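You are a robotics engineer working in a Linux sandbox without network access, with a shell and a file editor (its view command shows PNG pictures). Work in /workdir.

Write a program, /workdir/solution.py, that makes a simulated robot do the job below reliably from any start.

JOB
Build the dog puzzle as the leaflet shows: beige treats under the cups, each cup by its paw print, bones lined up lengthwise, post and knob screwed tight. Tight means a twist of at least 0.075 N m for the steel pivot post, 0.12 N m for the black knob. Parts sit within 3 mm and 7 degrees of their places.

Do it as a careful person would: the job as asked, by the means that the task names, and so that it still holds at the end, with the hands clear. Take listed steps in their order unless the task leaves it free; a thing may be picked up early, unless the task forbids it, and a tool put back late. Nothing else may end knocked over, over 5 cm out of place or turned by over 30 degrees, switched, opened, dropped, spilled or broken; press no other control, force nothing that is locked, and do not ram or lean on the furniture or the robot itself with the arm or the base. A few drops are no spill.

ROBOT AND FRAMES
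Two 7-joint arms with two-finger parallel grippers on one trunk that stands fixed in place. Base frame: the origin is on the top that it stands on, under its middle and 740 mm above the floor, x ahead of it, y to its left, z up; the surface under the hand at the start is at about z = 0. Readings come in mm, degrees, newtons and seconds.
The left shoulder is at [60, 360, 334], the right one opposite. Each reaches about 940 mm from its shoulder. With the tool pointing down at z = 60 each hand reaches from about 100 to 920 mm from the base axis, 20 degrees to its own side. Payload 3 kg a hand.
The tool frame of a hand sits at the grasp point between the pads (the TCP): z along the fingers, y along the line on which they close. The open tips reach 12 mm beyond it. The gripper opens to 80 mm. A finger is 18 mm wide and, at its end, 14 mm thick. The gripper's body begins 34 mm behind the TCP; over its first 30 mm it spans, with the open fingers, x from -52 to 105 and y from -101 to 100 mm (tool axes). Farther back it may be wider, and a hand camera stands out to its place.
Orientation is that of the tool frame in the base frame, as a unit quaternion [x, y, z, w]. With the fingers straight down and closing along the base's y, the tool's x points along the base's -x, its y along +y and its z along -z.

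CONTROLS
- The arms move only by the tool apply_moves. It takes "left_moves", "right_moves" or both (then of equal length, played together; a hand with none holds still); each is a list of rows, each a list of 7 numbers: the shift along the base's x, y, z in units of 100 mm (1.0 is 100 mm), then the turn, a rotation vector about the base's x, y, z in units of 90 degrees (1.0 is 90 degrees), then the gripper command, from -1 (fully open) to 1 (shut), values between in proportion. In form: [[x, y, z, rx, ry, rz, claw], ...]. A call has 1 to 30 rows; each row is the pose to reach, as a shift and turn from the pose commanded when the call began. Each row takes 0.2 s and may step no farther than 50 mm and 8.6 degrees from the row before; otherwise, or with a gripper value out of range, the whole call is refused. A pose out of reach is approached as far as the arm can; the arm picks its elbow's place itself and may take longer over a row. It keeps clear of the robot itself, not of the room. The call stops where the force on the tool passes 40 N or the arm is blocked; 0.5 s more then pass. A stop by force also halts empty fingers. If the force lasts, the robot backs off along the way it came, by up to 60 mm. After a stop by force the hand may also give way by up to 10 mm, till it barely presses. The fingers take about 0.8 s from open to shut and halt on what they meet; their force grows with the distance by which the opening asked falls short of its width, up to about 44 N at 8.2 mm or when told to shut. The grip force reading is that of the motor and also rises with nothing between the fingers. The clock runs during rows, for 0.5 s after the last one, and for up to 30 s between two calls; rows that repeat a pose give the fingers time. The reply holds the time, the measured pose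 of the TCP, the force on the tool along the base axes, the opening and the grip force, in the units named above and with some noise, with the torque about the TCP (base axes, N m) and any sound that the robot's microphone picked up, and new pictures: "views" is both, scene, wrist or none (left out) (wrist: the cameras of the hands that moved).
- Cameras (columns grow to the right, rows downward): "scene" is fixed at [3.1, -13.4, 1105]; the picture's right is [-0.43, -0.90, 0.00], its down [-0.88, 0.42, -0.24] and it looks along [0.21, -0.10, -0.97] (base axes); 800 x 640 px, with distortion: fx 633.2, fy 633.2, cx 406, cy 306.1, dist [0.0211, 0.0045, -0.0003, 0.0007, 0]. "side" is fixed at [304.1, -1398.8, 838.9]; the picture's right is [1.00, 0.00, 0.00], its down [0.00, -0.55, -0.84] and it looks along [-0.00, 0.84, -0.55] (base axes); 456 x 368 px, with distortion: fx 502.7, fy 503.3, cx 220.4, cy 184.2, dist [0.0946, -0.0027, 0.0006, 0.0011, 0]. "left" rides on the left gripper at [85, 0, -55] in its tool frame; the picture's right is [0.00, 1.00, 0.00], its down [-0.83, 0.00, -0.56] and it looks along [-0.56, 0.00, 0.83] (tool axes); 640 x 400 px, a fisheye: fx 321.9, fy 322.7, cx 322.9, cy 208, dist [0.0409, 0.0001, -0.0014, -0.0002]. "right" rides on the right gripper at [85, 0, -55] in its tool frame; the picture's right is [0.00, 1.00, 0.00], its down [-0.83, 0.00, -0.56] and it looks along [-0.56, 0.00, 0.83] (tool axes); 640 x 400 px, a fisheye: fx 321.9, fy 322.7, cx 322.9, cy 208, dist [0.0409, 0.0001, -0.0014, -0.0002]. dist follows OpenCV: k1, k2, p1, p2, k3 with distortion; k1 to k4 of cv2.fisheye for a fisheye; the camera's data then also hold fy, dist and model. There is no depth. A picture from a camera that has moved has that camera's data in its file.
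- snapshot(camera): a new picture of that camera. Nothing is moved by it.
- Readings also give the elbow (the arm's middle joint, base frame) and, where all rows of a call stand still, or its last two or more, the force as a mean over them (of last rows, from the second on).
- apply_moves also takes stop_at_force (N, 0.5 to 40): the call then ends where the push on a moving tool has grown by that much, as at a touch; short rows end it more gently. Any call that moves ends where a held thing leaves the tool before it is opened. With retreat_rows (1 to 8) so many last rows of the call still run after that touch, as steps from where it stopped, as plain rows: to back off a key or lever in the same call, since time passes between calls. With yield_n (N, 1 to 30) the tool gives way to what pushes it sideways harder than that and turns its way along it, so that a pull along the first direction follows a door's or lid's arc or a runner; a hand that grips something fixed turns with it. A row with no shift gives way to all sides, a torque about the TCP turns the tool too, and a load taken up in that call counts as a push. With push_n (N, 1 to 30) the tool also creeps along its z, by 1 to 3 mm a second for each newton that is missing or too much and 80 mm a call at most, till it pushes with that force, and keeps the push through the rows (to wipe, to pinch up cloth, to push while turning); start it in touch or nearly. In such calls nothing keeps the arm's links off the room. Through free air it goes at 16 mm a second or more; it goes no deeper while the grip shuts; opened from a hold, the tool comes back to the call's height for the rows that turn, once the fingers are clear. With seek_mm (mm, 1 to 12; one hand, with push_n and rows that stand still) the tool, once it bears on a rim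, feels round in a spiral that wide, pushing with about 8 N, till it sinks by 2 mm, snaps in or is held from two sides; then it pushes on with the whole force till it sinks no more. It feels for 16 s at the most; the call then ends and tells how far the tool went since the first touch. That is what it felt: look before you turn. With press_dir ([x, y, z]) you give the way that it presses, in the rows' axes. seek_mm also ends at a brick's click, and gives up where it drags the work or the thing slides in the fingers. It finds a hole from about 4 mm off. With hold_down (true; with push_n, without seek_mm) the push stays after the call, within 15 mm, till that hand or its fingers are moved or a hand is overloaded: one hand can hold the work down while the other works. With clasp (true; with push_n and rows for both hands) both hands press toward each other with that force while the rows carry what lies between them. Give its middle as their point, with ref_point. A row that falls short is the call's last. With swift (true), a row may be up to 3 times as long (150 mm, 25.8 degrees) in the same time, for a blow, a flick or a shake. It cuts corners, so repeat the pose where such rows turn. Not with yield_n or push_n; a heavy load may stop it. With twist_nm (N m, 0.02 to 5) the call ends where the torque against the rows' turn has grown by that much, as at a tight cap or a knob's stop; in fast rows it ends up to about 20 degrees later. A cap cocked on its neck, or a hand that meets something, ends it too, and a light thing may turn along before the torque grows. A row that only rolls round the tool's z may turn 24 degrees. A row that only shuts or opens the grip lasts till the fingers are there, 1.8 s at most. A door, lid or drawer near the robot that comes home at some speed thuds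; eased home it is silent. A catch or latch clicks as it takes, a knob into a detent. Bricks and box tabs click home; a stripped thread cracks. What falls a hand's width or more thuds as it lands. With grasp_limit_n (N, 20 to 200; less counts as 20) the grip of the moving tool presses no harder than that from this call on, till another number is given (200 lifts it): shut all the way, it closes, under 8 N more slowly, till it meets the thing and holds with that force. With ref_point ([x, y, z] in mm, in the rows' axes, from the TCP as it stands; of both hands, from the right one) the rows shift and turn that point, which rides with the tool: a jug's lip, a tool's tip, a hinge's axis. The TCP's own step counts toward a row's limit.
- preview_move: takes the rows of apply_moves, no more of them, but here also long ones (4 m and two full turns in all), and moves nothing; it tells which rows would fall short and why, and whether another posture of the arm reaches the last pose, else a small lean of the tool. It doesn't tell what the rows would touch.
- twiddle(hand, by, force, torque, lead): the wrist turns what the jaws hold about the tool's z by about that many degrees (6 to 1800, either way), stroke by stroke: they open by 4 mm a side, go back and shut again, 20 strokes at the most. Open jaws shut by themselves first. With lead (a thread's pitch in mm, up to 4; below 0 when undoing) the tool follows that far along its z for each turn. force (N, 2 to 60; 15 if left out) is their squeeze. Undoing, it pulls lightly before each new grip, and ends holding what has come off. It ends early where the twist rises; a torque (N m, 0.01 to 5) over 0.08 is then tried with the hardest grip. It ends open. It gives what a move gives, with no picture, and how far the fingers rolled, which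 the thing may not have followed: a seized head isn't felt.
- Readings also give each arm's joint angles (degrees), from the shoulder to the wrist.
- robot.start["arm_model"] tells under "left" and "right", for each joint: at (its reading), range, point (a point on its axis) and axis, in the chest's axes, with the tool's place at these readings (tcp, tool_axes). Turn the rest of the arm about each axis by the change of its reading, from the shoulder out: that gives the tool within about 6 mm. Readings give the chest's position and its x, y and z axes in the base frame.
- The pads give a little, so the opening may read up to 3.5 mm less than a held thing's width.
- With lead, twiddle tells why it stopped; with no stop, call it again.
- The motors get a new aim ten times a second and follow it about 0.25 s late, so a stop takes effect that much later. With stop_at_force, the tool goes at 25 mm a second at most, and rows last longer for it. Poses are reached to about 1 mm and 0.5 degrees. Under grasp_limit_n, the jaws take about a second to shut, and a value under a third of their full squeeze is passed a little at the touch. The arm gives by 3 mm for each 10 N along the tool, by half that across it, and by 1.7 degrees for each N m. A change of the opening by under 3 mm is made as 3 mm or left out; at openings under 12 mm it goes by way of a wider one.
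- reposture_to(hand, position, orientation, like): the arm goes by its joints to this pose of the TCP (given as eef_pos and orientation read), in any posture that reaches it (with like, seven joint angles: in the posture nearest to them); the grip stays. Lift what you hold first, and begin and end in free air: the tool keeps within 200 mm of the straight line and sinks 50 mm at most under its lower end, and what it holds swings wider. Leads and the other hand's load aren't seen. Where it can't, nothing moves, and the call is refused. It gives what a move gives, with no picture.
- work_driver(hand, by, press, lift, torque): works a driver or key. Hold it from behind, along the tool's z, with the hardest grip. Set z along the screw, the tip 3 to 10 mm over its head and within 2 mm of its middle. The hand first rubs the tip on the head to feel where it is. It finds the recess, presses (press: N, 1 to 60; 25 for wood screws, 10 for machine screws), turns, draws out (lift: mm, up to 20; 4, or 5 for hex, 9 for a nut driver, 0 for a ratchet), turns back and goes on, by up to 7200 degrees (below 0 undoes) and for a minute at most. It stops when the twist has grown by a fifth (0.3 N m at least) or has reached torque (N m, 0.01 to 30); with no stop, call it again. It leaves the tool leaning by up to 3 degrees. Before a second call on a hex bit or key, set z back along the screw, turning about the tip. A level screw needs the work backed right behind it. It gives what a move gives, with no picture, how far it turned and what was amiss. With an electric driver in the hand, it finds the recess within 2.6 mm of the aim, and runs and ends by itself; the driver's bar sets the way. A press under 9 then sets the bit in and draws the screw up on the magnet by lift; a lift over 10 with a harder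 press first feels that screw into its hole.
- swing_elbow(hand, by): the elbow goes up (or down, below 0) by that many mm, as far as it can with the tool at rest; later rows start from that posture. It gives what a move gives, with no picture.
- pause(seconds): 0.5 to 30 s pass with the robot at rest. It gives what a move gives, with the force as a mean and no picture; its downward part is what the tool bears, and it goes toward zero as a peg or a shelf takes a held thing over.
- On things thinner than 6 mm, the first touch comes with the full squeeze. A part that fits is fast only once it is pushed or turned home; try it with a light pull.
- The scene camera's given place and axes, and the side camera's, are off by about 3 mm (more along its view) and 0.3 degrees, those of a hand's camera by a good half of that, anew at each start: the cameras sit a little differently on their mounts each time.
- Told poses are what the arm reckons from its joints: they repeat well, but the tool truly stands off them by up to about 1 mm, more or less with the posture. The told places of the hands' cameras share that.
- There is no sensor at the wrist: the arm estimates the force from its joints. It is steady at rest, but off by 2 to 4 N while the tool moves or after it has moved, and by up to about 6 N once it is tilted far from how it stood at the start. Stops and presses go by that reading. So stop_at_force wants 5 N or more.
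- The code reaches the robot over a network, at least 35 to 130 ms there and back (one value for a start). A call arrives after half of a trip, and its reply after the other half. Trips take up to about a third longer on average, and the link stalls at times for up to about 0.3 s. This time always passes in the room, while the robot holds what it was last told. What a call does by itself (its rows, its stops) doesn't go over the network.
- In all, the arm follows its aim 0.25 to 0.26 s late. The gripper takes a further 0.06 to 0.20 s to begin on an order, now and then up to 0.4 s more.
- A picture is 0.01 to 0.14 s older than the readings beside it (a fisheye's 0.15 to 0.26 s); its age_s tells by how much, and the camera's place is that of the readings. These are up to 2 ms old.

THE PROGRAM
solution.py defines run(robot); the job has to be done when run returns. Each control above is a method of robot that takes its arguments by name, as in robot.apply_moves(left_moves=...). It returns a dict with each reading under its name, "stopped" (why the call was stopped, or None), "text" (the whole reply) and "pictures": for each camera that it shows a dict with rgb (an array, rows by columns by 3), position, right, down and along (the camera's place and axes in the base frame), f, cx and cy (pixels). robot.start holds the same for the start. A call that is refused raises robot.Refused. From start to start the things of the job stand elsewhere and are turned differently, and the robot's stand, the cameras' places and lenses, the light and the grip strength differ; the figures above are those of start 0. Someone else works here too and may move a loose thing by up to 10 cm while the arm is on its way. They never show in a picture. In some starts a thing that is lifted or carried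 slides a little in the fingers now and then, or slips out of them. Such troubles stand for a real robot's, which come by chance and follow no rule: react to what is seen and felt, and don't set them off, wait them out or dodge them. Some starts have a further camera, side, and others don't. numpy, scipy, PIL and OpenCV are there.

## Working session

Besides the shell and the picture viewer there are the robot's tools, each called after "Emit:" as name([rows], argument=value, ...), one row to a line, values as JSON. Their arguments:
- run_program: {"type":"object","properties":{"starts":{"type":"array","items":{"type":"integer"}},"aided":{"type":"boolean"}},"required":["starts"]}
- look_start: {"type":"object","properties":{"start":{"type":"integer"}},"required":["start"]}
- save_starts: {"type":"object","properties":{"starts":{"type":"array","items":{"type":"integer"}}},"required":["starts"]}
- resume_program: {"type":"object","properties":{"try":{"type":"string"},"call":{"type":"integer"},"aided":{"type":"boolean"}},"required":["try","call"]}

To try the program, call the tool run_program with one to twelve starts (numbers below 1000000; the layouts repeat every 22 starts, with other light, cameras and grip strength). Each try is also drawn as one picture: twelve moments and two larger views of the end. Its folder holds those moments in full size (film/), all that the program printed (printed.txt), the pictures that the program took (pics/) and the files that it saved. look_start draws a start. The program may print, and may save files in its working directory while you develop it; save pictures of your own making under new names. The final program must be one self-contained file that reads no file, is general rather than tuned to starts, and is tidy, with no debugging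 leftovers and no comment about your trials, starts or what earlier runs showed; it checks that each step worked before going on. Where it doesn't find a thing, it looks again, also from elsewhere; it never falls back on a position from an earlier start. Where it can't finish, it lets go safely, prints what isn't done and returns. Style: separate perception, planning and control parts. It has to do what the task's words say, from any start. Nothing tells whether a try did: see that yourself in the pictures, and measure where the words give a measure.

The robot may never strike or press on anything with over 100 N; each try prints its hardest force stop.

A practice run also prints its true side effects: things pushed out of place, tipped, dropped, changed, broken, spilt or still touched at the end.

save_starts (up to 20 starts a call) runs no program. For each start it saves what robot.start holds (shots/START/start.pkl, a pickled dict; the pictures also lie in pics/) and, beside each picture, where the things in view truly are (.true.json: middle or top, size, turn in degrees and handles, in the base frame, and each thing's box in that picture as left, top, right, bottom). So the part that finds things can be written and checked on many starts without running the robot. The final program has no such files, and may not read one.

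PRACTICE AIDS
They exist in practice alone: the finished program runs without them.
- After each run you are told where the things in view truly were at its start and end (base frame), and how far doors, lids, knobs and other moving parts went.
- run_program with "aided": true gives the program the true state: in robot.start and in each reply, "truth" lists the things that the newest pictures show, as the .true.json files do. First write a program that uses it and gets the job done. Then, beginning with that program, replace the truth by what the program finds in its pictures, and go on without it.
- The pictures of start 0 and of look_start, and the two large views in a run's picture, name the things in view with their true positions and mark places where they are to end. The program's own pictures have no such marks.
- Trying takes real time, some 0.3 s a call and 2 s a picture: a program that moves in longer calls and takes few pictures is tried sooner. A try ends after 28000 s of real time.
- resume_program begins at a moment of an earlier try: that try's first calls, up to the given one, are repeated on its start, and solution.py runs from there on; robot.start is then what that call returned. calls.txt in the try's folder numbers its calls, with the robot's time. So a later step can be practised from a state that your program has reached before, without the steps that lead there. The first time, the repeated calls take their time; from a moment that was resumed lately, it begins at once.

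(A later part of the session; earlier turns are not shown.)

```bash
cd /workdir && cat src/d_plan.py
```

```text
PITCHES = (0, -8, 8, -16, 16, -24, 24, -31, 29, -38, -45)
FULL_OPENING = 80.0
HOVER = 75.0            # of the hand over its work, when it looks
CLUTTER = 40.0          # a travelling hand keeps clear of this height everywhere, for loose parts may have been moved
WALL_GAP = 80.0         # the arms stay within this of the table's left edge
SHARES = np.linspace(0, 1, 12)[:, None]
PARKED = {"left": tool_pose((400, 330, 600)), "right": tool_pose((400, -330, 600))}


class Obstacles:
    """What a hand and its arm must keep clear of while the other arm is parked."""

    def __init__(self, world, arms, ignoring=()):
        parts = [part for part in world.parts() if not any(
            part.kind is other.kind and apart(part.pose, other.pose) < 15 for other in ignoring)]
        self.shoulders = shoulders = [arm.kinematics.shoulder for arm in arms]
        things = np.vstack([world.leaflet, *(part.skin for part in parts)])
        self.points = np.vstack([robot_stand(shoulders), things])
        tall, (middles, radii) = things[things[:, 2] > 70][::7], stand_balls(shoulders)
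        self.fixed = np.vstack([tall, middles]), np.r_[np.full(len(tall), 10), radii]
        self.parked = {arm: other.kinematics.balls(other.parked_posture) for arm, other in zip(arms, arms[::-1])}
        self.wall = world.left_edge + WALL_GAP

    def room(self, tools, opening, load=None, station=None, floor=0.0):
        """The least gap round the hand, and round a load (points in tool axes), at each of these poses.

        At a station, what lies lower than the finger tips doesn't count against the fingers,
        and what stands on its axis (the post, under a part that goes over it) not at all.
        """
        boxes, points = hand_boxes(opening), self.points
        if load is not None:
            boxes = np.vstack([boxes, [[load.min(0), load.max(0)]]])
        if station is not None:
            points = points[length(points[:, :2] - origin(station.pose)[:2]) > 8]
        spread = np.vstack([corners(box) * (1, side, 1) for box in boxes[0 if station is None else 2:] for side in (1, -1)])
        gaps = []
        for tool in tools:
            near = points[abs(points - carry(tool, (0, 0, -60))).max(1) < 170]
            gap = box_gaps((near - origin(tool)) @ tool[:3, :3], boxes)
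            if station is not None:
                gap[near[:, 2] < tool[2, 3] - tip_drop(pitch_of(tool)) - 0.5, :2] = np.inf
            outer = carry(tool, spread)
            gaps.append(min(gap.min(initial=60), outer[:, 2].min() - floor, self.wall - outer[:, 1].max()))
        return np.array(gaps)

    def arm_room(self, arm, postures):
        """For each posture, the least gap between the arm and the other arm or the room."""
        middles, radii = arm.kinematics.balls(postures)
        lower = Kinematics.LOWER_ARM
        gaps = [(np.minimum(self.wall - middles[..., 1], middles[..., 2] - 45) - radii)[:, lower].min(1)]
        for link, (others, other_radii) in ((lower, self.fixed), (slice(None), self.parked[arm])):
            distances = length(middles[:, link, None] - np.expand_dims(others, -3))
            gaps.append((distances - radii[link, None] - other_radii).min((1, 2)))
        return np.min(gaps, 0)


def shortage(value, wanted, least):
    """A cost that grows from 0 at the wanted value to 10 at the least one, and forbids what is below."""
    return np.where(value < least, np.inf, 10 * np.clip((wanted - value) / (wanted - least), 0, 1) ** 2)


@dataclass(frozen=True)
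class Grip:
    """How the hand takes a part.  The closing fingers bring it to their middle and square it up."""
    width: float            # between the pads
    pitch: float
    offset: float = 0.0     # of the TCP from the part's middle, along the pads
    side: float = 0.0       # and across them
    skew: float = 0.0

    @property
    def closed(self):
        return Grip(self.width, self.pitch, self.offset)

    @property
    def cost(self):
        return min(abs(self.offset), 6) + abs(self.side) / 2 + abs(self.skew) / 2


def list_grips(kind, rough=False):
    """The grips for a kind of part.  Rough ones will do where it is only shifted on the table."""
    width = kind.grip_width
    grips = [Grip(width, pitch) for pitch in PITCHES]
    if kind.shape.period and rough:
        grips += [Grip(LOBE_WIDTH, pitch, offset) for pitch in PITCHES for offset in (-LOBE, LOBE)]
        grips += [Grip(width, pitch, skew=skew) for pitch in PITCHES for skew in (-22, 22)]
    elif not kind.shape.period and kind is not POST:
        side = (FULL_OPENING - 2 * kind.shape.radius) / 2 - 3.5
        grips += [Grip(width, pitch, offset, way * side) for pitch in (13, 20, 25, 29) for offset, way in ((-6, 0), (-9, -1), (-9, 1))]
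    return grips


@dataclass
class Stance:
    """A pose of the tool at its work, and the arm's posture over it."""
    cost: float
    tool: np.ndarray
    posture: np.ndarray


@dataclass
class Station:
    """Where a part is to be taken or set down, told by the part's pose there."""
    kind: Kind
    pose: np.ndarray
    gap: float = 7.0        # between the part and each open finger

    def opening(self, grip):
        return FULL_OPENING if grip.side or grip.skew else grip.width + 2 * self.gap

    def tools(self, grip):
        """The poses in which the tool can hold the part here."""
        yaws = yaw_of(self.pose) + np.array([0.0, 180.0]) if self.kind.shape.period else np.arange(0, 360, 5 if grip.offset else 15)
        places = carry(self.pose, self.kind.tip_height * UP) + tip_drop(grip.pitch) * UP
        aside = np.exp(1j * np.radians(yaws)) * complex(grip.offset, grip.side)
        return tool_poses(places + np.c_[aside.real, aside.imag, 0 * yaws], yaws + grip.skew, grip.pitch)

    def stances(self, arm, grip, obstacles):
        """The stances that the arm can take here with this grip, the cheapest first."""
        tools, kinematics = self.tools(grip), arm.kinematics
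        load = carry(inverse(tools[0]) @ self.pose, self.kind.shape.skin)
        if box_gaps(load, hand_boxes(self.opening(grip))[0 if grip.skew else 2:]).min() < 3:
            return []
        cramps = 2 * shortage(obstacles.room(tools, self.opening(grip), station=self), 15, 2.5)
        tools, cramps = tools[cramps < np.inf], cramps[cramps < np.inf]
        if not len(tools):
            return []
        near_base = min(length(origin(self.pose)[:2] - shoulder[:2]) for shoulder in obstacles.shoulders) < 330
        branches = BRANCHES if near_base else BRANCHES[:1]
        goals = np.tile(tools, (len(branches), 1, 1))
        low = kinematics.solve(goals, np.repeat(branches, len(tools), 0))
        high = kinematics.follow(low, raised(goals, HOVER))
        costs = np.tile(cramps, len(branches)) + abs(low[:, 2]) / 14 + abs(low[:, 4]) // 110 * 12 + shortage(np.minimum(
            kinematics.leeway(low, goals), kinematics.leeway(high, raised(goals, HOVER))), 15, 3)
        open_ = costs < np.inf
        if open_.any():
            costs[open_] += shortage(np.minimum(*(obstacles.arm_room(arm, part[open_]) for part in (low, high))), 25, 2)
        best = costs.reshape(len(branches), -1).argmin(0) * len(tools) + np.arange(len(tools))
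        return sorted((Stance(costs[k], goals[k], high[k]) for k in best if costs[k] < np.inf), key=lambda stance: stance.cost)


@dataclass
class Transfer:
    """A way for one arm to bring a part from one station to another."""
    cost: float
    arm: "Arm"
    grip: Grip
    pick: Stance
    place: Stance


def list_transfers(arms, source, target, obstacles, grips):
    """Yields the transfers between two stations that reach and obstacles allow, the cheapest first."""
    lean_cost = 0.8 if target.kind in (POST, KNOB) else 0.25
    choices = [(lean_cost * abs(grip.pitch) + grip.cost + 2 * arm.parked, arm, grip)
               for arm in arms for grip in grips]
    waiting = []
    for base, arm, grip in sorted(choices, key=lambda choice: choice[0]):
        while waiting and waiting[0].cost <= base:
            yield waiting.pop(0)
        picks = source.stances(arm, grip, obstacles)
        places = target.stances(arm, grip.closed, obstacles) if picks else []
        for pick in picks if places else []:
            ends = [Transfer(base + pick.cost + place.cost + travel_cost(arm.joints, pick.posture, place.posture),
                             arm, grip, pick, place) for place in places]
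            waiting += sorted(ends, key=lambda transfer: transfer.cost)[::3 if len(ends) > 4 else 1][:3]
        waiting.sort(key=lambda transfer: transfer.cost)
    yield from waiting


def travel_cost(*postures):
    return abs(np.diff(postures, axis=0)).max(1).sum() / 80


def screwing_cost(posture):
    """Screwing wants the last joint in the middle of its range, and the elbow neither folded up nor swung aside."""
    return abs(posture[6] + 45) / 12 + max(posture[3] - 155, 0) * 1.5 + abs(posture[2]) / 10


def retreats(arm, posture, shoulders):
    """Postures on the way from this one up and into the open: (the distance gone, the postures passed)."""
    kinematics = arm.kinematics
    tool = kinematics.chain(posture[None])[0][0]
    from_base = min(((origin(tool) - shoulder) * (1, 1, 0) for shoulder in shoulders), key=length)
    to_middle = np.array([380, np.clip(tool[1, 3], -150, 150), tool[2, 3]]) - origin(tool)
    way_out = unit(from_base if length(from_base) < 280 else to_middle)
    yield 0, []
    for rise, pull in ((50, 0), (40, 70), (110, 0), (100, 130), (60, 200), (200, 100)):
        goal = shifted(tool, rise * UP + pull * way_out)[None]
        via = kinematics.follow(posture[None], goal, 12)
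        if kinematics.leeway(via, goal)[0] > 1:
            yield rise + pull, [via[0]]
    for back, unfold in ((5, 12), (12, 25), (0, 35), (25, 15)):
        via = posture - (0, back, 0, unfold, 0, 0, 0)
        if via[3] > 40:
            yield 30 + length(origin(kinematics.chain(via[None])[0][0]) - origin(tool)), [via]


def plan_route(arm, start, goal, obstacles, opening, load=None, detour=0):
    """Postures to pass, each along a straight line in the joints, from one posture to another.  None if no way is clear.

    With a detour, the way leaves and nears its ends from at least that far off.
    """
    def gaps(postures):
        tools = arm.kinematics.chain(postures)[0]
        return np.c_[obstacles.room(tools, opening, load, floor=CLUTTER), obstacles.arm_room(arm, postures)]

    def clear(one, other):
        key = one.tobytes(), other.tobytes()
        if key not in known:
            postures = np.linspace(one, other, 3 + int(length((other - one) * (1, 1, 1, 1, 0.5, 0.5, 0.25)) / 2.5))
            nearness = np.stack([np.exp(-abs(postures - end).max(1, keepdims=True) / 40) for end in (start, goal)])
            wanted = np.maximum(usual - (nearness * lacks[:, None]).max(0), np.minimum(at_ends.min(0), 4) - 2)
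            known[key] = all((gaps(postures[k::4]) > wanted[k::4]).all() for k in range(3, -1, -1) if k < len(postures))
        return known[key]

    known, usual, at_ends = {}, np.array([25, 8]), gaps(np.array([start, goal]))
    lacks = np.maximum(usual + 3 - at_ends, 0) * 1.3
    detours = itertools.product(*([way for way in retreats(arm, end, obstacles.shoulders) if way[0] >= detour] for end in (start, goal)))
    for (_, outward), (_, inward) in sorted(detours, key=lambda pair: pair[0][0] + pair[1][0]):
        route = [start, *outward, *inward, goal]
        if all(clear(one, other) for one, other in zip(route, route[1:])):
            return route[1:]
    return None


def gentle_legs(kinematics, start, end):
    """A straight move of the joints, cut into legs on which the tool neither strays nor sags much."""
    places = origin(kinematics.chain(np.linspace(start, end, 9))[0])
    stray = length(places - np.linspace(places[0], places[-1], 9)).max()
    if stray < 110 and min(places[0, 2], places[-1, 2]) - places[:, 2].min() < 25:
        return [end]
    middle = (start + end) / 2
    return gentle_legs(kinematics, start, middle) + gentle_legs(kinematics, middle, end)


@dataclass
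class Errand:
    """The next thing to do: take this part to this station."""
    part: Part
    transfer: Transfer
    station: Station
    staging: bool = False       # whether it is only set down there, to be taken anew
    quarry: Part = None         # a treat at that station, to be slid out from there under the cup that is taken
    slide: np.ndarray = None


class Planner:
    """Chooses which part is taken next, by which arm, and how."""

    def __init__(self, world, arms):
        self.world, self.arms = world, arms
        self.failed = []        # the arms and tool poses that have been tried in vain

    def obstacles(self, *ignoring):
        return Obstacles(self.world, self.arms, ignoring)

    def from_bases(self, pose):
        """The level offset of a pose from the nearer arm's base."""
        return min(((origin(pose) - arm.kinematics.shoulder) * (1, 1, 0) for arm in self.arms), key=length)

    @staticmethod
    def among(tried, arm, tool):
        return any(owner is arm and max(map(length, motion(other, tool))) < 9 for owner, other in tried)

    def workable(self, source, target, grips, ignoring=(), patience=30, suits=bool):
        """The best transfer that suits, has clear ways and hasn't failed before, or None."""
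        with_part, without_part, tried = self.obstacles(), self.obstacles(source, *ignoring), list(self.failed)
        for transfer in list_transfers(self.arms, source, target, without_part, grips):
            arm, pick, place = transfer.arm, transfer.pick, transfer.place
            if self.among(tried, arm, pick.tool) or self.among(tried, arm, place.tool) or not suits(transfer):
                continue
            load = carry(inverse(place.tool) @ target.pose, source.kind.shape.skin)
            if not plan_route(arm, arm.joints, pick.posture, with_part, max(arm.width, source.opening(transfer.grip))):
                tried.append((arm, pick.tool))
            elif plan_route(arm, pick.posture, place.posture, without_part, transfer.grip.width, load):
                return transfer
            patience -= 1
            if not patience:
                break
        return None

    def errand(self, parts, target):
        """The way to get one of these parts to the target or, failing that, to where it is easier to take."""
        parts = sorted(parts, key=lambda part: (-min(230, length(self.from_bases(part.pose))), apart(part.pose, target.pose)))
        for way, part in itertools.product((self.direct, self.raked, self.staged), parts):
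            errand = way(part, target)
            if errand:
                return errand
        raise Setback(f"no arm can take the {target.kind.name} where it lies")

    def direct(self, part, target):
        transfer = self.workable(Station(part.kind, part.pose), target, list_grips(part.kind))
        return transfer and Errand(part, transfer, target)

    def handy(self, kind, pose, target, obstacles):
        """Whether a part that lay here could well be brought to the target."""
        transfers = list_transfers(self.arms, Station(kind, pose), target, obstacles, list_grips(kind)[:len(PITCHES)])
        return any(transfer.cost < 40 for transfer in itertools.islice(transfers, 1))

    def staged(self, part, target):
        """Set the part down on the way, for another grip or the other arm."""
        source, obstacles = Station(part.kind, part.pose), self.obstacles(part)
        grips = [grip for grip in list_grips(part.kind, True) if any(source.stances(arm, grip, obstacles) for arm in self.arms)]
        for station in self.free_stations(part, obstacles)[:60:3] if grips and part.kind is not POST else []:
            if self.handy(part.kind, station.pose, target, obstacles):
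                transfer = self.workable(source, station, grips, patience=5)
                if transfer:
                    return Errand(part, transfer, station, staging=True)
        return None

    def free_stations(self, part, obstacles):
        """Free places on the table where one arm can set a part down for either arm to take up, the handiest first."""
        shape, board = part.kind.shape, self.world.board.pose
        spots = lattice(np.arange(170, 520, 25), board[1, 3] + np.arange(-550, 451, 25))
        low = obstacles.points[obstacles.points[:, 2] < 110, :2]
        stations = []
        for spot, yaw in itertools.product(spots, (0, 45, 90, 135) if shape.period else (0,)):
            pose = upright((*spot, 0), yaw)
            outline = carry(pose, lifted(np.vstack([shape.outline[::6], (0, 0)]), 0))[:, :2]
            gap = length(low[abs(low - spot).max(1) < shape.radius + 45, None] - outline).min(initial=45)
            if gap > 22:
                strain = sum(((length(spot - arm.kinematics.shoulder[:2]) - 520) / 120) ** 2 for arm in self.arms)
                stations.append((strain + (45 - gap) / 5 + apart(pose, part.pose) / 300, Station(part.kind, pose, 5.0)))
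        return [station for _, station in sorted(stations, key=lambda pair: pair[0])]

    def raked(self, part, target):
        """Slide a treat out of a nook under a cup, which the hand can hold from higher up and farther off."""
        cups = [cup for kind in CUPS for cup in self.world.best(kind) if part.kind.shape is TREAT]
        obstacles = self.obstacles(part)
        over = shifted(part.pose, 6.5 * unit(self.from_bases(part.pose)) + 2.5 * UP)
        low = obstacles.points[obstacles.points[:, 2] < 25, :2]
        slides = [slide for reach in (130, 90, 60, 45, 35, 25) for slide in lifted(circle(reach, 18), 0)
                  if cups and length(low[:, None] - (origin(over) + SHARES * slide)[:, :2]).min() > CUP.radius + 3
                  and length(self.from_bases(shifted(over, slide))) > length(self.from_bases(over)) + 0.4 * reach]
        slides.sort(key=lambda slide: length(slide) if length(slide) > 50 and self.handy(
            part.kind, shifted(part.pose, slide - 8 * unit(slide)), target, obstacles) else 500 - length(self.from_bases(shifted(over, slide))))

        def clear_slide(transfer):
            kinematics, place = transfer.arm.kinematics, transfer.place
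            for slide in slides:
                tools = np.array([shifted(place.tool, share * slide) for share in SHARES] + [shifted(place.tool, slide + HOVER * UP)])
                postures = kinematics.follow(np.tile(place.posture, (len(tools), 1)), tools)
                if obstacles.room(tools, transfer.grip.width).min() > 2 and kinematics.leeway(postures, tools).min() > 2:
                    return [slide]
            return []

        grips = [Grip(CUPS[0].grip_width, pitch, offset) for pitch in (0, 16, 24, 30, 36) for offset in (0, -7)]
        for cup in sorted(cups, key=lambda cup: -min(300, length(self.from_bases(cup.pose)))) if slides else []:
            station = Station(cup.kind, over, 0.0)
            transfer = self.workable(Station(cup.kind, cup.pose), station, grips, [part], 10, clear_slide)
            if transfer:
                return Errand(cup, transfer, station, quarry=part, slide=clear_slide(transfer)[0])
        return None

    def stance(self, arms, station, grip, load=None, extra=lambda stance: 0):
        """The best arm and stance at a station that there is a way to."""
        obstacles = self.obstacles(station)
        choices = [(stance.cost + extra(stance) + 2 * arm.parked + travel_cost(arm.joints, stance.posture), arm, stance)
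                   for arm in arms for stance in station.stances(arm, grip, obstacles) if not self.among(self.failed, arm, stance.tool)]
        for _, arm, stance in sorted(choices, key=lambda choice: choice[0])[:12]:
            if plan_route(arm, arm.joints, stance.posture, obstacles, arm.width, load):
                return arm, stance
        raise Setback(f"no hand can get to the place of the {station.kind.name}")

    def lookouts(self, spot, height):
        """Yields arms and stances for looking down at a spot on the table from this height, the handiest first."""
        found, obstacles = [], self.obstacles()
        for arm, (aside, pitch) in itertools.product(self.arms, ((0, -15), (110, 0))):
            yaws = np.arange(0, 360, 30.0)
            tools = tool_poses(lifted(spot + circle(aside, len(yaws)), height), yaws, pitch)
            postures = arm.kinematics.solve(tools)
            costs = (shortage(arm.kinematics.leeway(postures, tools), 20, 8) + shortage(obstacles.arm_room(arm, postures), 40, 12)
                     + shortage(obstacles.room(tools, FULL_OPENING), 50, 25) + aside / 30 + 4 * arm.parked)
            found += [(arm, Stance(cost + travel_cost(arm.joints, posture), tool, posture))
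                      for cost, tool, posture in zip(costs, tools, postures) if cost < np.inf]
        for arm, stance in sorted(found, key=lambda pair: pair[1].cost)[:5]:
            if plan_route(arm, arm.joints, stance.posture, obstacles, arm.width):
                yield arm, stance
```

```bash
cd /workdir && cat src/f_job.py
```

```text
# =============================================================================
# The job
# =============================================================================

POST_SHAFT = Turned([(6, 30), (6, 101.8), (4, 102), (4, 113.4)])     # what shows of it above its block
POST_END = Turned([(4, 0), (4, 11.8), (6, 12), (6, 70)])             # what shows of it below the fingers
LOWEST_OVER_POST = POST_TOP - 46        # for the finger tips, before the palm meets the post
ATTEMPTS = 6


@dataclass
class Seat:
    """A place in the puzzle.  Its heights are those of the part's foot over the table."""
    kind: Kind
    base: Kind          # the board, or the bone with the pocket
    spot: tuple         # in the base's axes
    entry: float        # where the part could first touch something
    release: float      # where it is let go
    rest: float         # where it comes to lie
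    torque: float = 0.0

    def pose(self, z, base_pose):
        top = self.base.shape.height
        return upright(carry(base_pose, (*self.spot, top)) + (z - base_pose[2, 3] - top) * UP, yaw_of(base_pose))


def leaflet_steps(cups):
    """The seats in the leaflet's order."""
    def over_post(kind, rest):
        return Seat(kind, BOARD, (0, 0), POST_TOP, max(rest, LOWEST_OVER_POST - kind.tip_height), rest)

    def pockets(bone, top):
        return [Seat(BROWN, bone, pocket, top, top + 1.5 - BROWN.tip_height, top - 16) for pocket in POCKETS]

    return [*(Seat(BEIGE, BOARD, well, BOARD_TOP, BOARD_TOP + 1.5 - BEIGE.tip_height, 14.5) for well in WELLS),
            *(Seat(cup, BOARD, well, BOARD_TOP, 23, 23) for well, cup in zip(WELLS, cups)),
            Seat(POST, BOARD, (0, 0), BOARD_TOP, 21.8, 18.1, torque=0.14),
            over_post(SPACER, 30.5),
            over_post(ORANGE, 45), *pockets(ORANGE, 65),
            over_post(TEAL, 66), *pockets(TEAL, 86),
            over_post(WHITE, 87.5),
            over_post(COLLAR, 102),
            Seat(KNOB, BOARD, (0, 0), POST_TOP, 125.5, 119, torque=0.2)]


@dataclass
class Load:
    """A part in a hand, with its pose in the tool's axes and the place where it can be put aside."""
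    kind: Kind
    arm: Arm
    grip: Grip
    hold: np.ndarray
    aside: Station

    @property
    def skin(self):
        return carry(self.hold, self.kind.shape.skin)

    def tool_for(self, pose):
        """The tool's pose that brings the part to this pose, with the hand headed as it is now."""
        turn = heading(self.arm.aim) - heading(pose @ inverse(self.hold))
        return pose @ upright((0, 0, 0), 180 * np.round(turn / 180) if self.kind.shape.period else turn) @ inverse(self.hold)


class Builder:
    """Finds the parts and fits them, one after the other."""

    def __init__(self, robot):
        self.body = Body(robot)
        self.arms = self.body.arms
        self.world = self.planner = self.cups = self.load = None
        self.searches = 0

    # --- Looking over the table ----------------------------------------------

    def look_from(self, places, pitch=-34):
        """Both hands' views from these places high over the table, where the cameras point straight down."""
        stopped = self.body.play({arm: arm.way([tool_pose(place, 0, pitch)]) for arm, place in zip(self.arms, places)}, True)
        if stopped:
            raise Setback(f"the arms were stopped: {stopped}")
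        return [arm.last_view() for arm in self.arms]

    def survey(self):
        self.body.play({arm: arm.way([shifted(arm.aim, (-20, 0, max(0, 420 - arm.aim[2, 3])))]) for arm in self.arms})
        views = self.look_from([(400, 230, 420), (400, -230, 420)]) + self.look_from([(530, 310, 400), (530, -300, 400)])
        board = max((part for view in views for part in sight(view, BOARD)), key=lambda part: part.score).pose
        self.world = World(board, *find_surroundings(views, board))
        self.planner = Planner(self.world, self.arms)
        for arm in self.arms:
            arm.swing([arm.parked_posture], PARKED[arm.side])
        close_views = []
        for k, arm in enumerate(self.arms):
            close_views += self.calibrate_camera(arm)
            for view in views[k::2]:
                view.remount(arm.mount)
        self.cups = read_paws(close_views, self.world.board.pose)
        for view in views:
            self.world.observe(view)

    def calibrate_camera(self, arm):
        """Look at the board with the wrist at three turns; that tells how the camera truly sits."""
        shoulder = arm.kinematics.shoulder[:2]
        outward = origin(self.world.board.pose)[:2] - shoulder
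        place = shoulder + unit(outward) * np.clip(length(outward), 350, 700)
        bearing = np.degrees(np.arctan2(outward[1], outward[0])) + (45 if arm.side == "right" else -45)
        views = []
        for turn in (-110, 0, 110):
            self.travel(arm, tool_pose((*place, 230), bearing + turn))
            views.append(arm.look())
        fit = calibrate(views, self.world.board.pose)
        note("calib", arm.side, views[0].mount, fit.support, origin(fit.pose), yaw_of(fit.pose))
        arm.mount = views[0].mount
        self.world.move_board(fit.pose)
        return views

    def look_at(self, spot, height):
        """A view of a spot on the table in a list, which is empty if no arm can get over it."""
        for arm, stance in self.planner.lookouts(spot, height):
            self.travel(arm, stance.tool, stance.posture)
            return [arm.look()]
        return []

    def find(self, kind):
        """The loose parts of a kind.  If none is known, the table is searched, from where the hand is outward."""
        if not self.world.best(kind):
            hand = min((arm.pose for arm in self.arms), key=lambda pose: pose[2, 3])
            spots = lattice((170, 400, 600), self.world.board.pose[1, 3] + np.arange(-500, 501, 250))
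            self.searches += 1
            spots = spots + circle(50, 3)[self.searches % 3]
            for spot in [origin(hand)[:2], *sorted(spots, key=lambda spot: length(spot - origin(hand)[:2]))]:
                for view in self.look_at(spot, 240):
                    self.world.observe(view, around(frame((*spot, 0)), 300))
                note("search", kind.name, spot, [origin(p.pose) for p in self.world.best(kind)])
                if self.world.best(kind):
                    break
            else:
                raise Setback(f"no {kind.name} is in sight")
        return self.world.best(kind)

    # --- Getting about -------------------------------------------------------

    def travel(self, arm, goal, posture=None, ignoring=()):
        """Bring a hand to a pose, with the other arm parked.  Where the robot declines a way, a wider one is tried."""
        for other in self.arms:
            if other is not arm and not other.parked and goal is not PARKED[arm.side]:
                self.park(other)
        posture = arm.kinematics.solve(goal[None])[0] if posture is None else posture
        load = self.load.skin if self.load and self.load.arm is arm else None
        for detour in (0, 50, 110, 200):
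            route = plan_route(arm, arm.joints, posture, self.planner.obstacles(*ignoring), arm.width, load, detour)
            if route is None:
                break
            with contextlib.suppress(Declined):
                return arm.swing(route, goal)
        raise Setback(f"the {arm.side} arm has no clear way")

    def hover(self, arm, stance):
        """Bring a hand over its stance.  A stance that it can't get to isn't planned again."""
        try:
            self.travel(arm, raised(stance.tool, HOVER), stance.posture)
        except Setback as setback:
            self.planner.failed += [(arm, stance.tool)] * (not isinstance(setback, Dropped))
            raise

    def park(self, arm):
        self.travel(arm, PARKED[arm.side], arm.parked_posture)

    # --- Taking a part -------------------------------------------------------

    def approach(self, target):
        """Bring a hand over the next part to take, till a close look finds it where it was expected."""
        for _ in range(10):
            errand = self.planner.errand(self.find(target.kind), target)
            expected, arm, pick = errand.part, errand.transfer.arm, errand.transfer.pick
            note("plan", expected.kind.name, origin(expected.pose), arm.side, errand.transfer.cost, heading(pick.tool), errand.transfer.grip, pick.posture, heading(errand.transfer.place.tool), "direct" if errand.station is target else origin(errand.station.pose))
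            self.hover(arm, pick)
            arm.opening = Station(expected.kind, expected.pose).opening(errand.transfer.grip)
            view = arm.look()
            part = self.world.look_for(view, expected)
            if part is None:
                continue
            grasp = self.regrasp(pick.tool, expected.pose, part)
            note("seen", origin(part.pose), part.score, apart(part.pose, expected.pose), part is expected)
            if apart(grasp, pick.tool) > 10 or self.planner.obstacles(part).room([grasp], arm.opening, station=part)[0] < 2:
                continue
            if arm.can_reach(grasp):
                errand.part, pick.tool = part, grasp
                return errand, view
            self.planner.failed.append((arm, grasp))
        raise Setback(f"the {target.kind.name} doesn't stay put")

    @staticmethod
    def regrasp(grasp, old_pose, part):
        """The same grasp on the part where it is now."""
        turn = wrapped(yaw_of(part.pose) - yaw_of(old_pose), 180) if part.kind.shape.period else 0
        old, new = (carry(pose, (part.kind.tip_height + 12) * UP) * (1, 1, 0) for pose in (old_pose, part.pose))
        return upright(new, turn) @ shifted(grasp, -old)

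    def measure_post(self, arm, post, view):
        """The post leans in its block; a second view from the side tells how."""
        above, obstacles = arm.aim, self.planner.obstacles()
        side = max((shifted(above, way * 70 * above[:3, 1] + 10 * UP) for way in (-1, 1)),
                   key=lambda pose: min(arm.leeway_at(pose), obstacles.room([pose], arm.opening)[0]))
        views = [view, arm.go(side, look=True)]
        arm.go(above)
        guesses = [post.pose @ frame(turn=(*lean, 0)) for lean in ((0, 0), *circle(2.0, 6))]
        fit = max((align(views, POST_SHAFT, guess, (1, 1, 0.5, 2, 2, 0)) for guess in guesses), key=lambda fit: fit.support)
        note("post", origin(fit.pose), tilt_of(fit.pose), carry(fit.pose, (0, 0, 84)), fit.support)
        return Part(POST, fit.pose)

    def take(self, errand, view):
        """Grip the part under the hand and lift it."""
        part, arm, grip, grasp = errand.part, errand.transfer.arm, errand.transfer.grip, errand.transfer.pick.tool
        kind, seen = part.kind, part
        if kind is POST:
            seen = self.measure_post(arm, part, view)
            grasp = self.regrasp(grasp, part.pose, seen)
        arm.go(raised(grasp, kind.shape.height - kind.tip_height + 8), step=25)
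        if self.body.play({arm: arm.way([grasp], 4)}, look=True, stop_at_force=8):
            self.planner.failed.append((arm, grasp))
            raise Setback(f"the fingers met something on their way down to the {kind.name}")
        shape, close = POST_SHAFT if kind is POST else kind.shape, arm.last_view()
        if kind is not POST:
            seen = Part(kind, align([view, close], shape, part.pose, (3, 3, 1, 0, 0, 3 if shape.period else 0)).pose)
        last = check_fit([close], shape, seen.pose)
        note("bottom", origin(seen.pose), last.support, last.shown, carry(inverse(arm.pose), origin(seen.pose)))
        if last.support < 0.4:
            raise Setback(f"the {kind.name} isn't between the fingers")
        hold = self.centred(kind, inverse(arm.pose) @ seen.pose)
        arm.set_fingers(0, kind.grip_force)
        note("grip", arm.width, arm.reading("finger_force"))
        if abs(arm.width - grip.width + 1.5) > 3.5:
            raise Setback(f"the fingers missed the {kind.name}")
        self.world.take(part)
        self.load = Load(kind, arm, grip.closed, hold, errand.station if errand.staging else Station(kind, part.pose, 5.0))
        arm.go(raised(arm.aim, 30), step=10)
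        arm.go(raised(arm.aim, HOVER - 30), step=25)

    @staticmethod
    def centred(kind, hold):
        """Where a part ends up between the pads once they have closed on it, with its x square to them."""
        axis = unit(hold[:3, 2] * (1, 0, 1))
        middle = carry(hold, (kind.tip_height + 12) * UP) * (1, 0, 1)
        centred = frame(middle - (kind.tip_height + 12) * axis)
        centred[:3, :3] = np.stack([np.cross((0, 1, 0), axis), (0, 1, 0), axis], 1)
        return centred

    # --- Setting a part down -------------------------------------------------

    def bring(self, station):
        """Carry the load over a station and see how it is held now.  Returns the view without it."""
        load = self.load
        arm, kind = load.arm, load.kind
        self.hover(*self.planner.stance([arm], station, load.grip, load.skin))
        view = arm.look()
        if arm.width < load.grip.width - 6:
            raise Dropped(f"the {kind.name} is no longer between the fingers")
        shape = POST_END if kind is POST else kind.shape
        fit = align([view], shape, arm.pose @ load.hold, (0.6, 0.3, 2.5, 0.3, 1.0, 0.5 if shape.period else 0))
        change = inverse(arm.pose @ load.hold) @ fit.pose
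        note("held", origin(change), motion(np.eye(4), change)[1], fit.support, fit.shown, arm.width)
        if fit.support > 0.4:
            load.hold = inverse(arm.pose) @ fit.pose
        return view.without([carry(arm.pose, load.skin)])

    def locate(self, view, base):
        """Measure the board, or a bone on it, in a close view."""
        others = [part.skin for part in self.world.parts() if part is not base and part.skin[:, 2].max() > base.skin[:, 2].max()]
        shape = PRINTED_BOARD if base.kind is BOARD else base.kind.shape
        fit = align([view.without(others)], shape, base.pose, (3, 3, 1, 0.2, 0.2, 1.5), (5, 3, 2, 1, 1))
        note("base", base.kind.name, origin(fit.pose) - origin(base.pose), yaw_of(fit.pose) - yaw_of(base.pose), fit.support, fit.shown)
        if fit.support < 0.4:
            raise Setback(f"the {base.kind.name} isn't where it was")
        if base.kind is BOARD:
            self.world.move_board(fit.pose)
        return fit.pose

    def lower(self, seat, base_pose):
        """Lower the load into its seat, feeling for the way in where it is caught."""
        arm = self.load.arm
        bottom = self.load.tool_for(seat.pose(seat.release, base_pose))
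        if not arm.can_reach(bottom):
            self.planner.failed.append((arm, bottom))
            raise Setback(f"the seat of the {seat.kind.name} is out of reach from here")
        arm.go(raised(bottom, seat.entry + 7 - seat.release), step=20)
        by_touch = seat.release <= seat.rest or seat.torque > 0
        for _ in range(4):
            left = arm.pose[2, 3] - bottom[2, 3]
            touched = arm.feel(raised(arm.aim, -left - 3 * by_touch), 2.5)
            left = arm.pose[2, 3] - bottom[2, 3]
            note("lower", touched, left, origin(arm.pose) - origin(bottom), arm.reading("wrist_force"))
            if left < 3.5:
                return
            arm.seek(4, 8)
            note("seek", origin(arm.pose) - origin(bottom))
        raise Setback(f"the {seat.kind.name} doesn't go in")

    def let_go(self, arm):
        """Open the fingers, lift the hand clear and look."""
        self.load = None
        arm.set_fingers(arm.width + 11)
        arm.go(raised(arm.aim, 30), step=12)
        return arm.go(raised(arm.aim, HOVER - 30), step=25, look=True)

    def put_aside(self):
        """Stand the load on the table."""
        load = self.load
        self.bring(load.aside)
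        tool = load.tool_for(load.aside.pose)
        load.arm.go(raised(tool, 8), step=20)
        load.arm.feel(raised(tool, -2))
        part = Part(load.kind, load.aside.pose)
        self.world.put_back(part)
        self.world.look_for(self.let_go(load.arm), part)

    def rake(self, errand):
        """Put the cup in the hand over a treat, and slide both out into the open."""
        arm, expected = self.load.arm, errand.quarry
        self.world.forget(expected)
        try:
            view = self.bring(errand.station)
        finally:
            self.world.put_back(expected)
        treat = self.world.look_for(view, expected)
        if treat is None or apart(treat.pose, expected.pose) > 8:
            return
        tool = self.load.tool_for(shifted(errand.station.pose, origin(treat.pose) - origin(expected.pose)))
        note("rake", origin(treat.pose), treat.score, origin(tool), errand.slide)
        if arm.can_reach(tool):
            arm.go(raised(tool, 22), step=20)
        if not arm.can_reach(tool) or arm.feel(tool):
            self.planner.failed.append((arm, tool))
            raise Setback(f"the cup doesn't go over the {treat.kind.name}")
        treat.pose = shifted(treat.pose, errand.slide - 8 * unit(errand.slide))
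        arm.go(shifted(tool, errand.slide), step=8)
        view = arm.go(raised(arm.aim, HOVER), step=15, look=True)
        self.world.look_for(view.without([carry(arm.pose, self.load.skin)]), treat)

    def screw(self, arm, seat):
        """Screw the part that stands started in its thread down tight, with an upright hand.  Returns that hand's arm."""
        kind, board = seat.kind, self.world.board
        station, grip = Station(kind, seat.pose(seat.release, board.pose)), Grip(kind.grip_width, 0)
        if not self.load or abs(pitch_of(arm.aim)) > 4 or screwing_cost(arm.joints) > 12:
            if self.load:
                self.let_go(arm)
            arm, stance = self.planner.stance(self.arms, station, grip, extra=lambda stance: screwing_cost(stance.posture))
            self.hover(arm, stance)
            arm.opening = station.opening(grip)
            self.locate(arm.look(), board)
            tool = tool_pose((*origin(board.pose)[:2], stance.tool[2, 3]), heading(stance.tool))
            arm.go(raised(tool, kind.shape.height - kind.tip_height + 8), step=25)
            if arm.feel(tool, 4, 8):
                raise Setback(f"the fingers met something on their way down to the {kind.name}")
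        else:
            self.load = None
            arm.set_fingers(kind.grip_width + 8)
            arm.go(tool_pose((*origin(board.pose)[:2], arm.aim[2, 3]), heading(arm.aim)), step=5)
        stops = 0
        for _ in range(10):
            stops = stops + 1 if arm.twiddle(720, seat.torque) else 0
            note("twiddle", stops > 0, self.body.readings.get("fingers rolled"), self.body.readings["stopped"], origin(arm.pose), heading(arm.pose), arm.joints)
            if stops == 2:
                return arm
        raise Setback(f"the {kind.name} doesn't come tight")

    def check(self, seat, part, view):
        """See that a part lies in its seat."""
        shape = seat.kind.shape
        base = self.world.built(seat.base)
        fit = align([view], shape, seat.pose(seat.rest, base.pose), (2, 2, 2, 0, 0, 4 if shape.period else 0))
        note("rest", seat.kind.name, origin(fit.pose) - origin(seat.pose(seat.rest, base.pose)), yaw_of(fit.pose) - yaw_of(base.pose), fit.support, fit.shown)
        if shape.period:
            part.pose = upright(origin(part.pose), yaw_of(fit.pose))

    # --- The leaflet's steps -------------------------------------------------

    def target(self, seat):
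        return Station(seat.kind, seat.pose(seat.release, self.world.built(seat.base).pose), 4.0)

    def fetch(self, seat):
        """Get a part for a seat into a hand that can bring it there."""
        for _ in range(6):
            if self.load:
                self.put_aside()
            errand, view = self.approach(self.target(seat))
            self.take(errand, view)
            if errand.quarry:
                self.rake(errand)
            elif not errand.staging:
                return
        raise Setback(f"the {seat.kind.name} can't be brought to its place")

    def put_in(self, seat, retry):
        """Bring a part into its seat.  Returns the arm, which still holds it."""
        if not (self.load and self.load.kind is seat.kind and retry):
            self.fetch(seat)
        base_pose = self.locate(self.bring(self.target(seat)), self.world.built(seat.base))
        self.lower(seat, base_pose)
        return self.load.arm

    def recover(self):
        """After a setback, lift the working hand clear and see how things lie now."""
        for arm in self.arms:
            if not arm.parked:
                if not self.load:
                    arm.set_fingers(min(max(arm.width + 10, arm.opening), FULL_OPENING))
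                rises = np.linspace(np.clip(200 - arm.aim[2, 3], 0, 120), 0, 7)
                rise = next((rise for rise in rises if arm.leeway_at(raised(arm.aim, rise)) > 2), 0)
                self.body.play({arm: arm.way([raised(arm.aim, rise)], 20)})
                view = arm.look()
                self.world.observe(view.without([carry(arm.pose, self.load.skin)] if self.load else []), around(arm.pose, 250))

    def persist(self, step):
        """Do a step, which is told the number of the attempt, and try it again after a setback."""
        for attempt in range(ATTEMPTS):
            try:
                if attempt:
                    self.recover()
                return step(attempt)
            except Setback as setback:
                print(setback)
                if isinstance(setback, Dropped):
                    self.load = None
        raise Setback("too many setbacks")

    def fit(self, seat):
        """Do one step of the leaflet."""
        arm = self.persist(lambda attempt: self.put_in(seat, attempt % 3))
        part = Part(seat.kind, seat.pose(seat.rest, self.world.built(seat.base).pose))
        self.world.fitted.append(part)
        if seat.torque:
            arm = self.persist(lambda attempt: self.screw(arm, seat))
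        self.check(seat, part, self.let_go(arm))

    def withdraw(self):
        """Put down what is held and bring both hands clear."""
        with contextlib.suppress(Setback):
            self.persist(lambda attempt: self.load and self.put_aside())
        for arm in sorted(self.arms, key=lambda arm: arm.parked):
            with contextlib.suppress(Setback):
                self.persist(lambda attempt: self.park(arm))

    def build(self):
        self.survey()
        seats = leaflet_steps(self.cups)
        try:
            while seats:
                self.fit(seats[0])
                seats.pop(0)
        except Setback:
            print("Not done:", ", ".join(seat.kind.name for seat in seats))
        self.withdraw()


def run(robot):
    Builder(robot).build()
```

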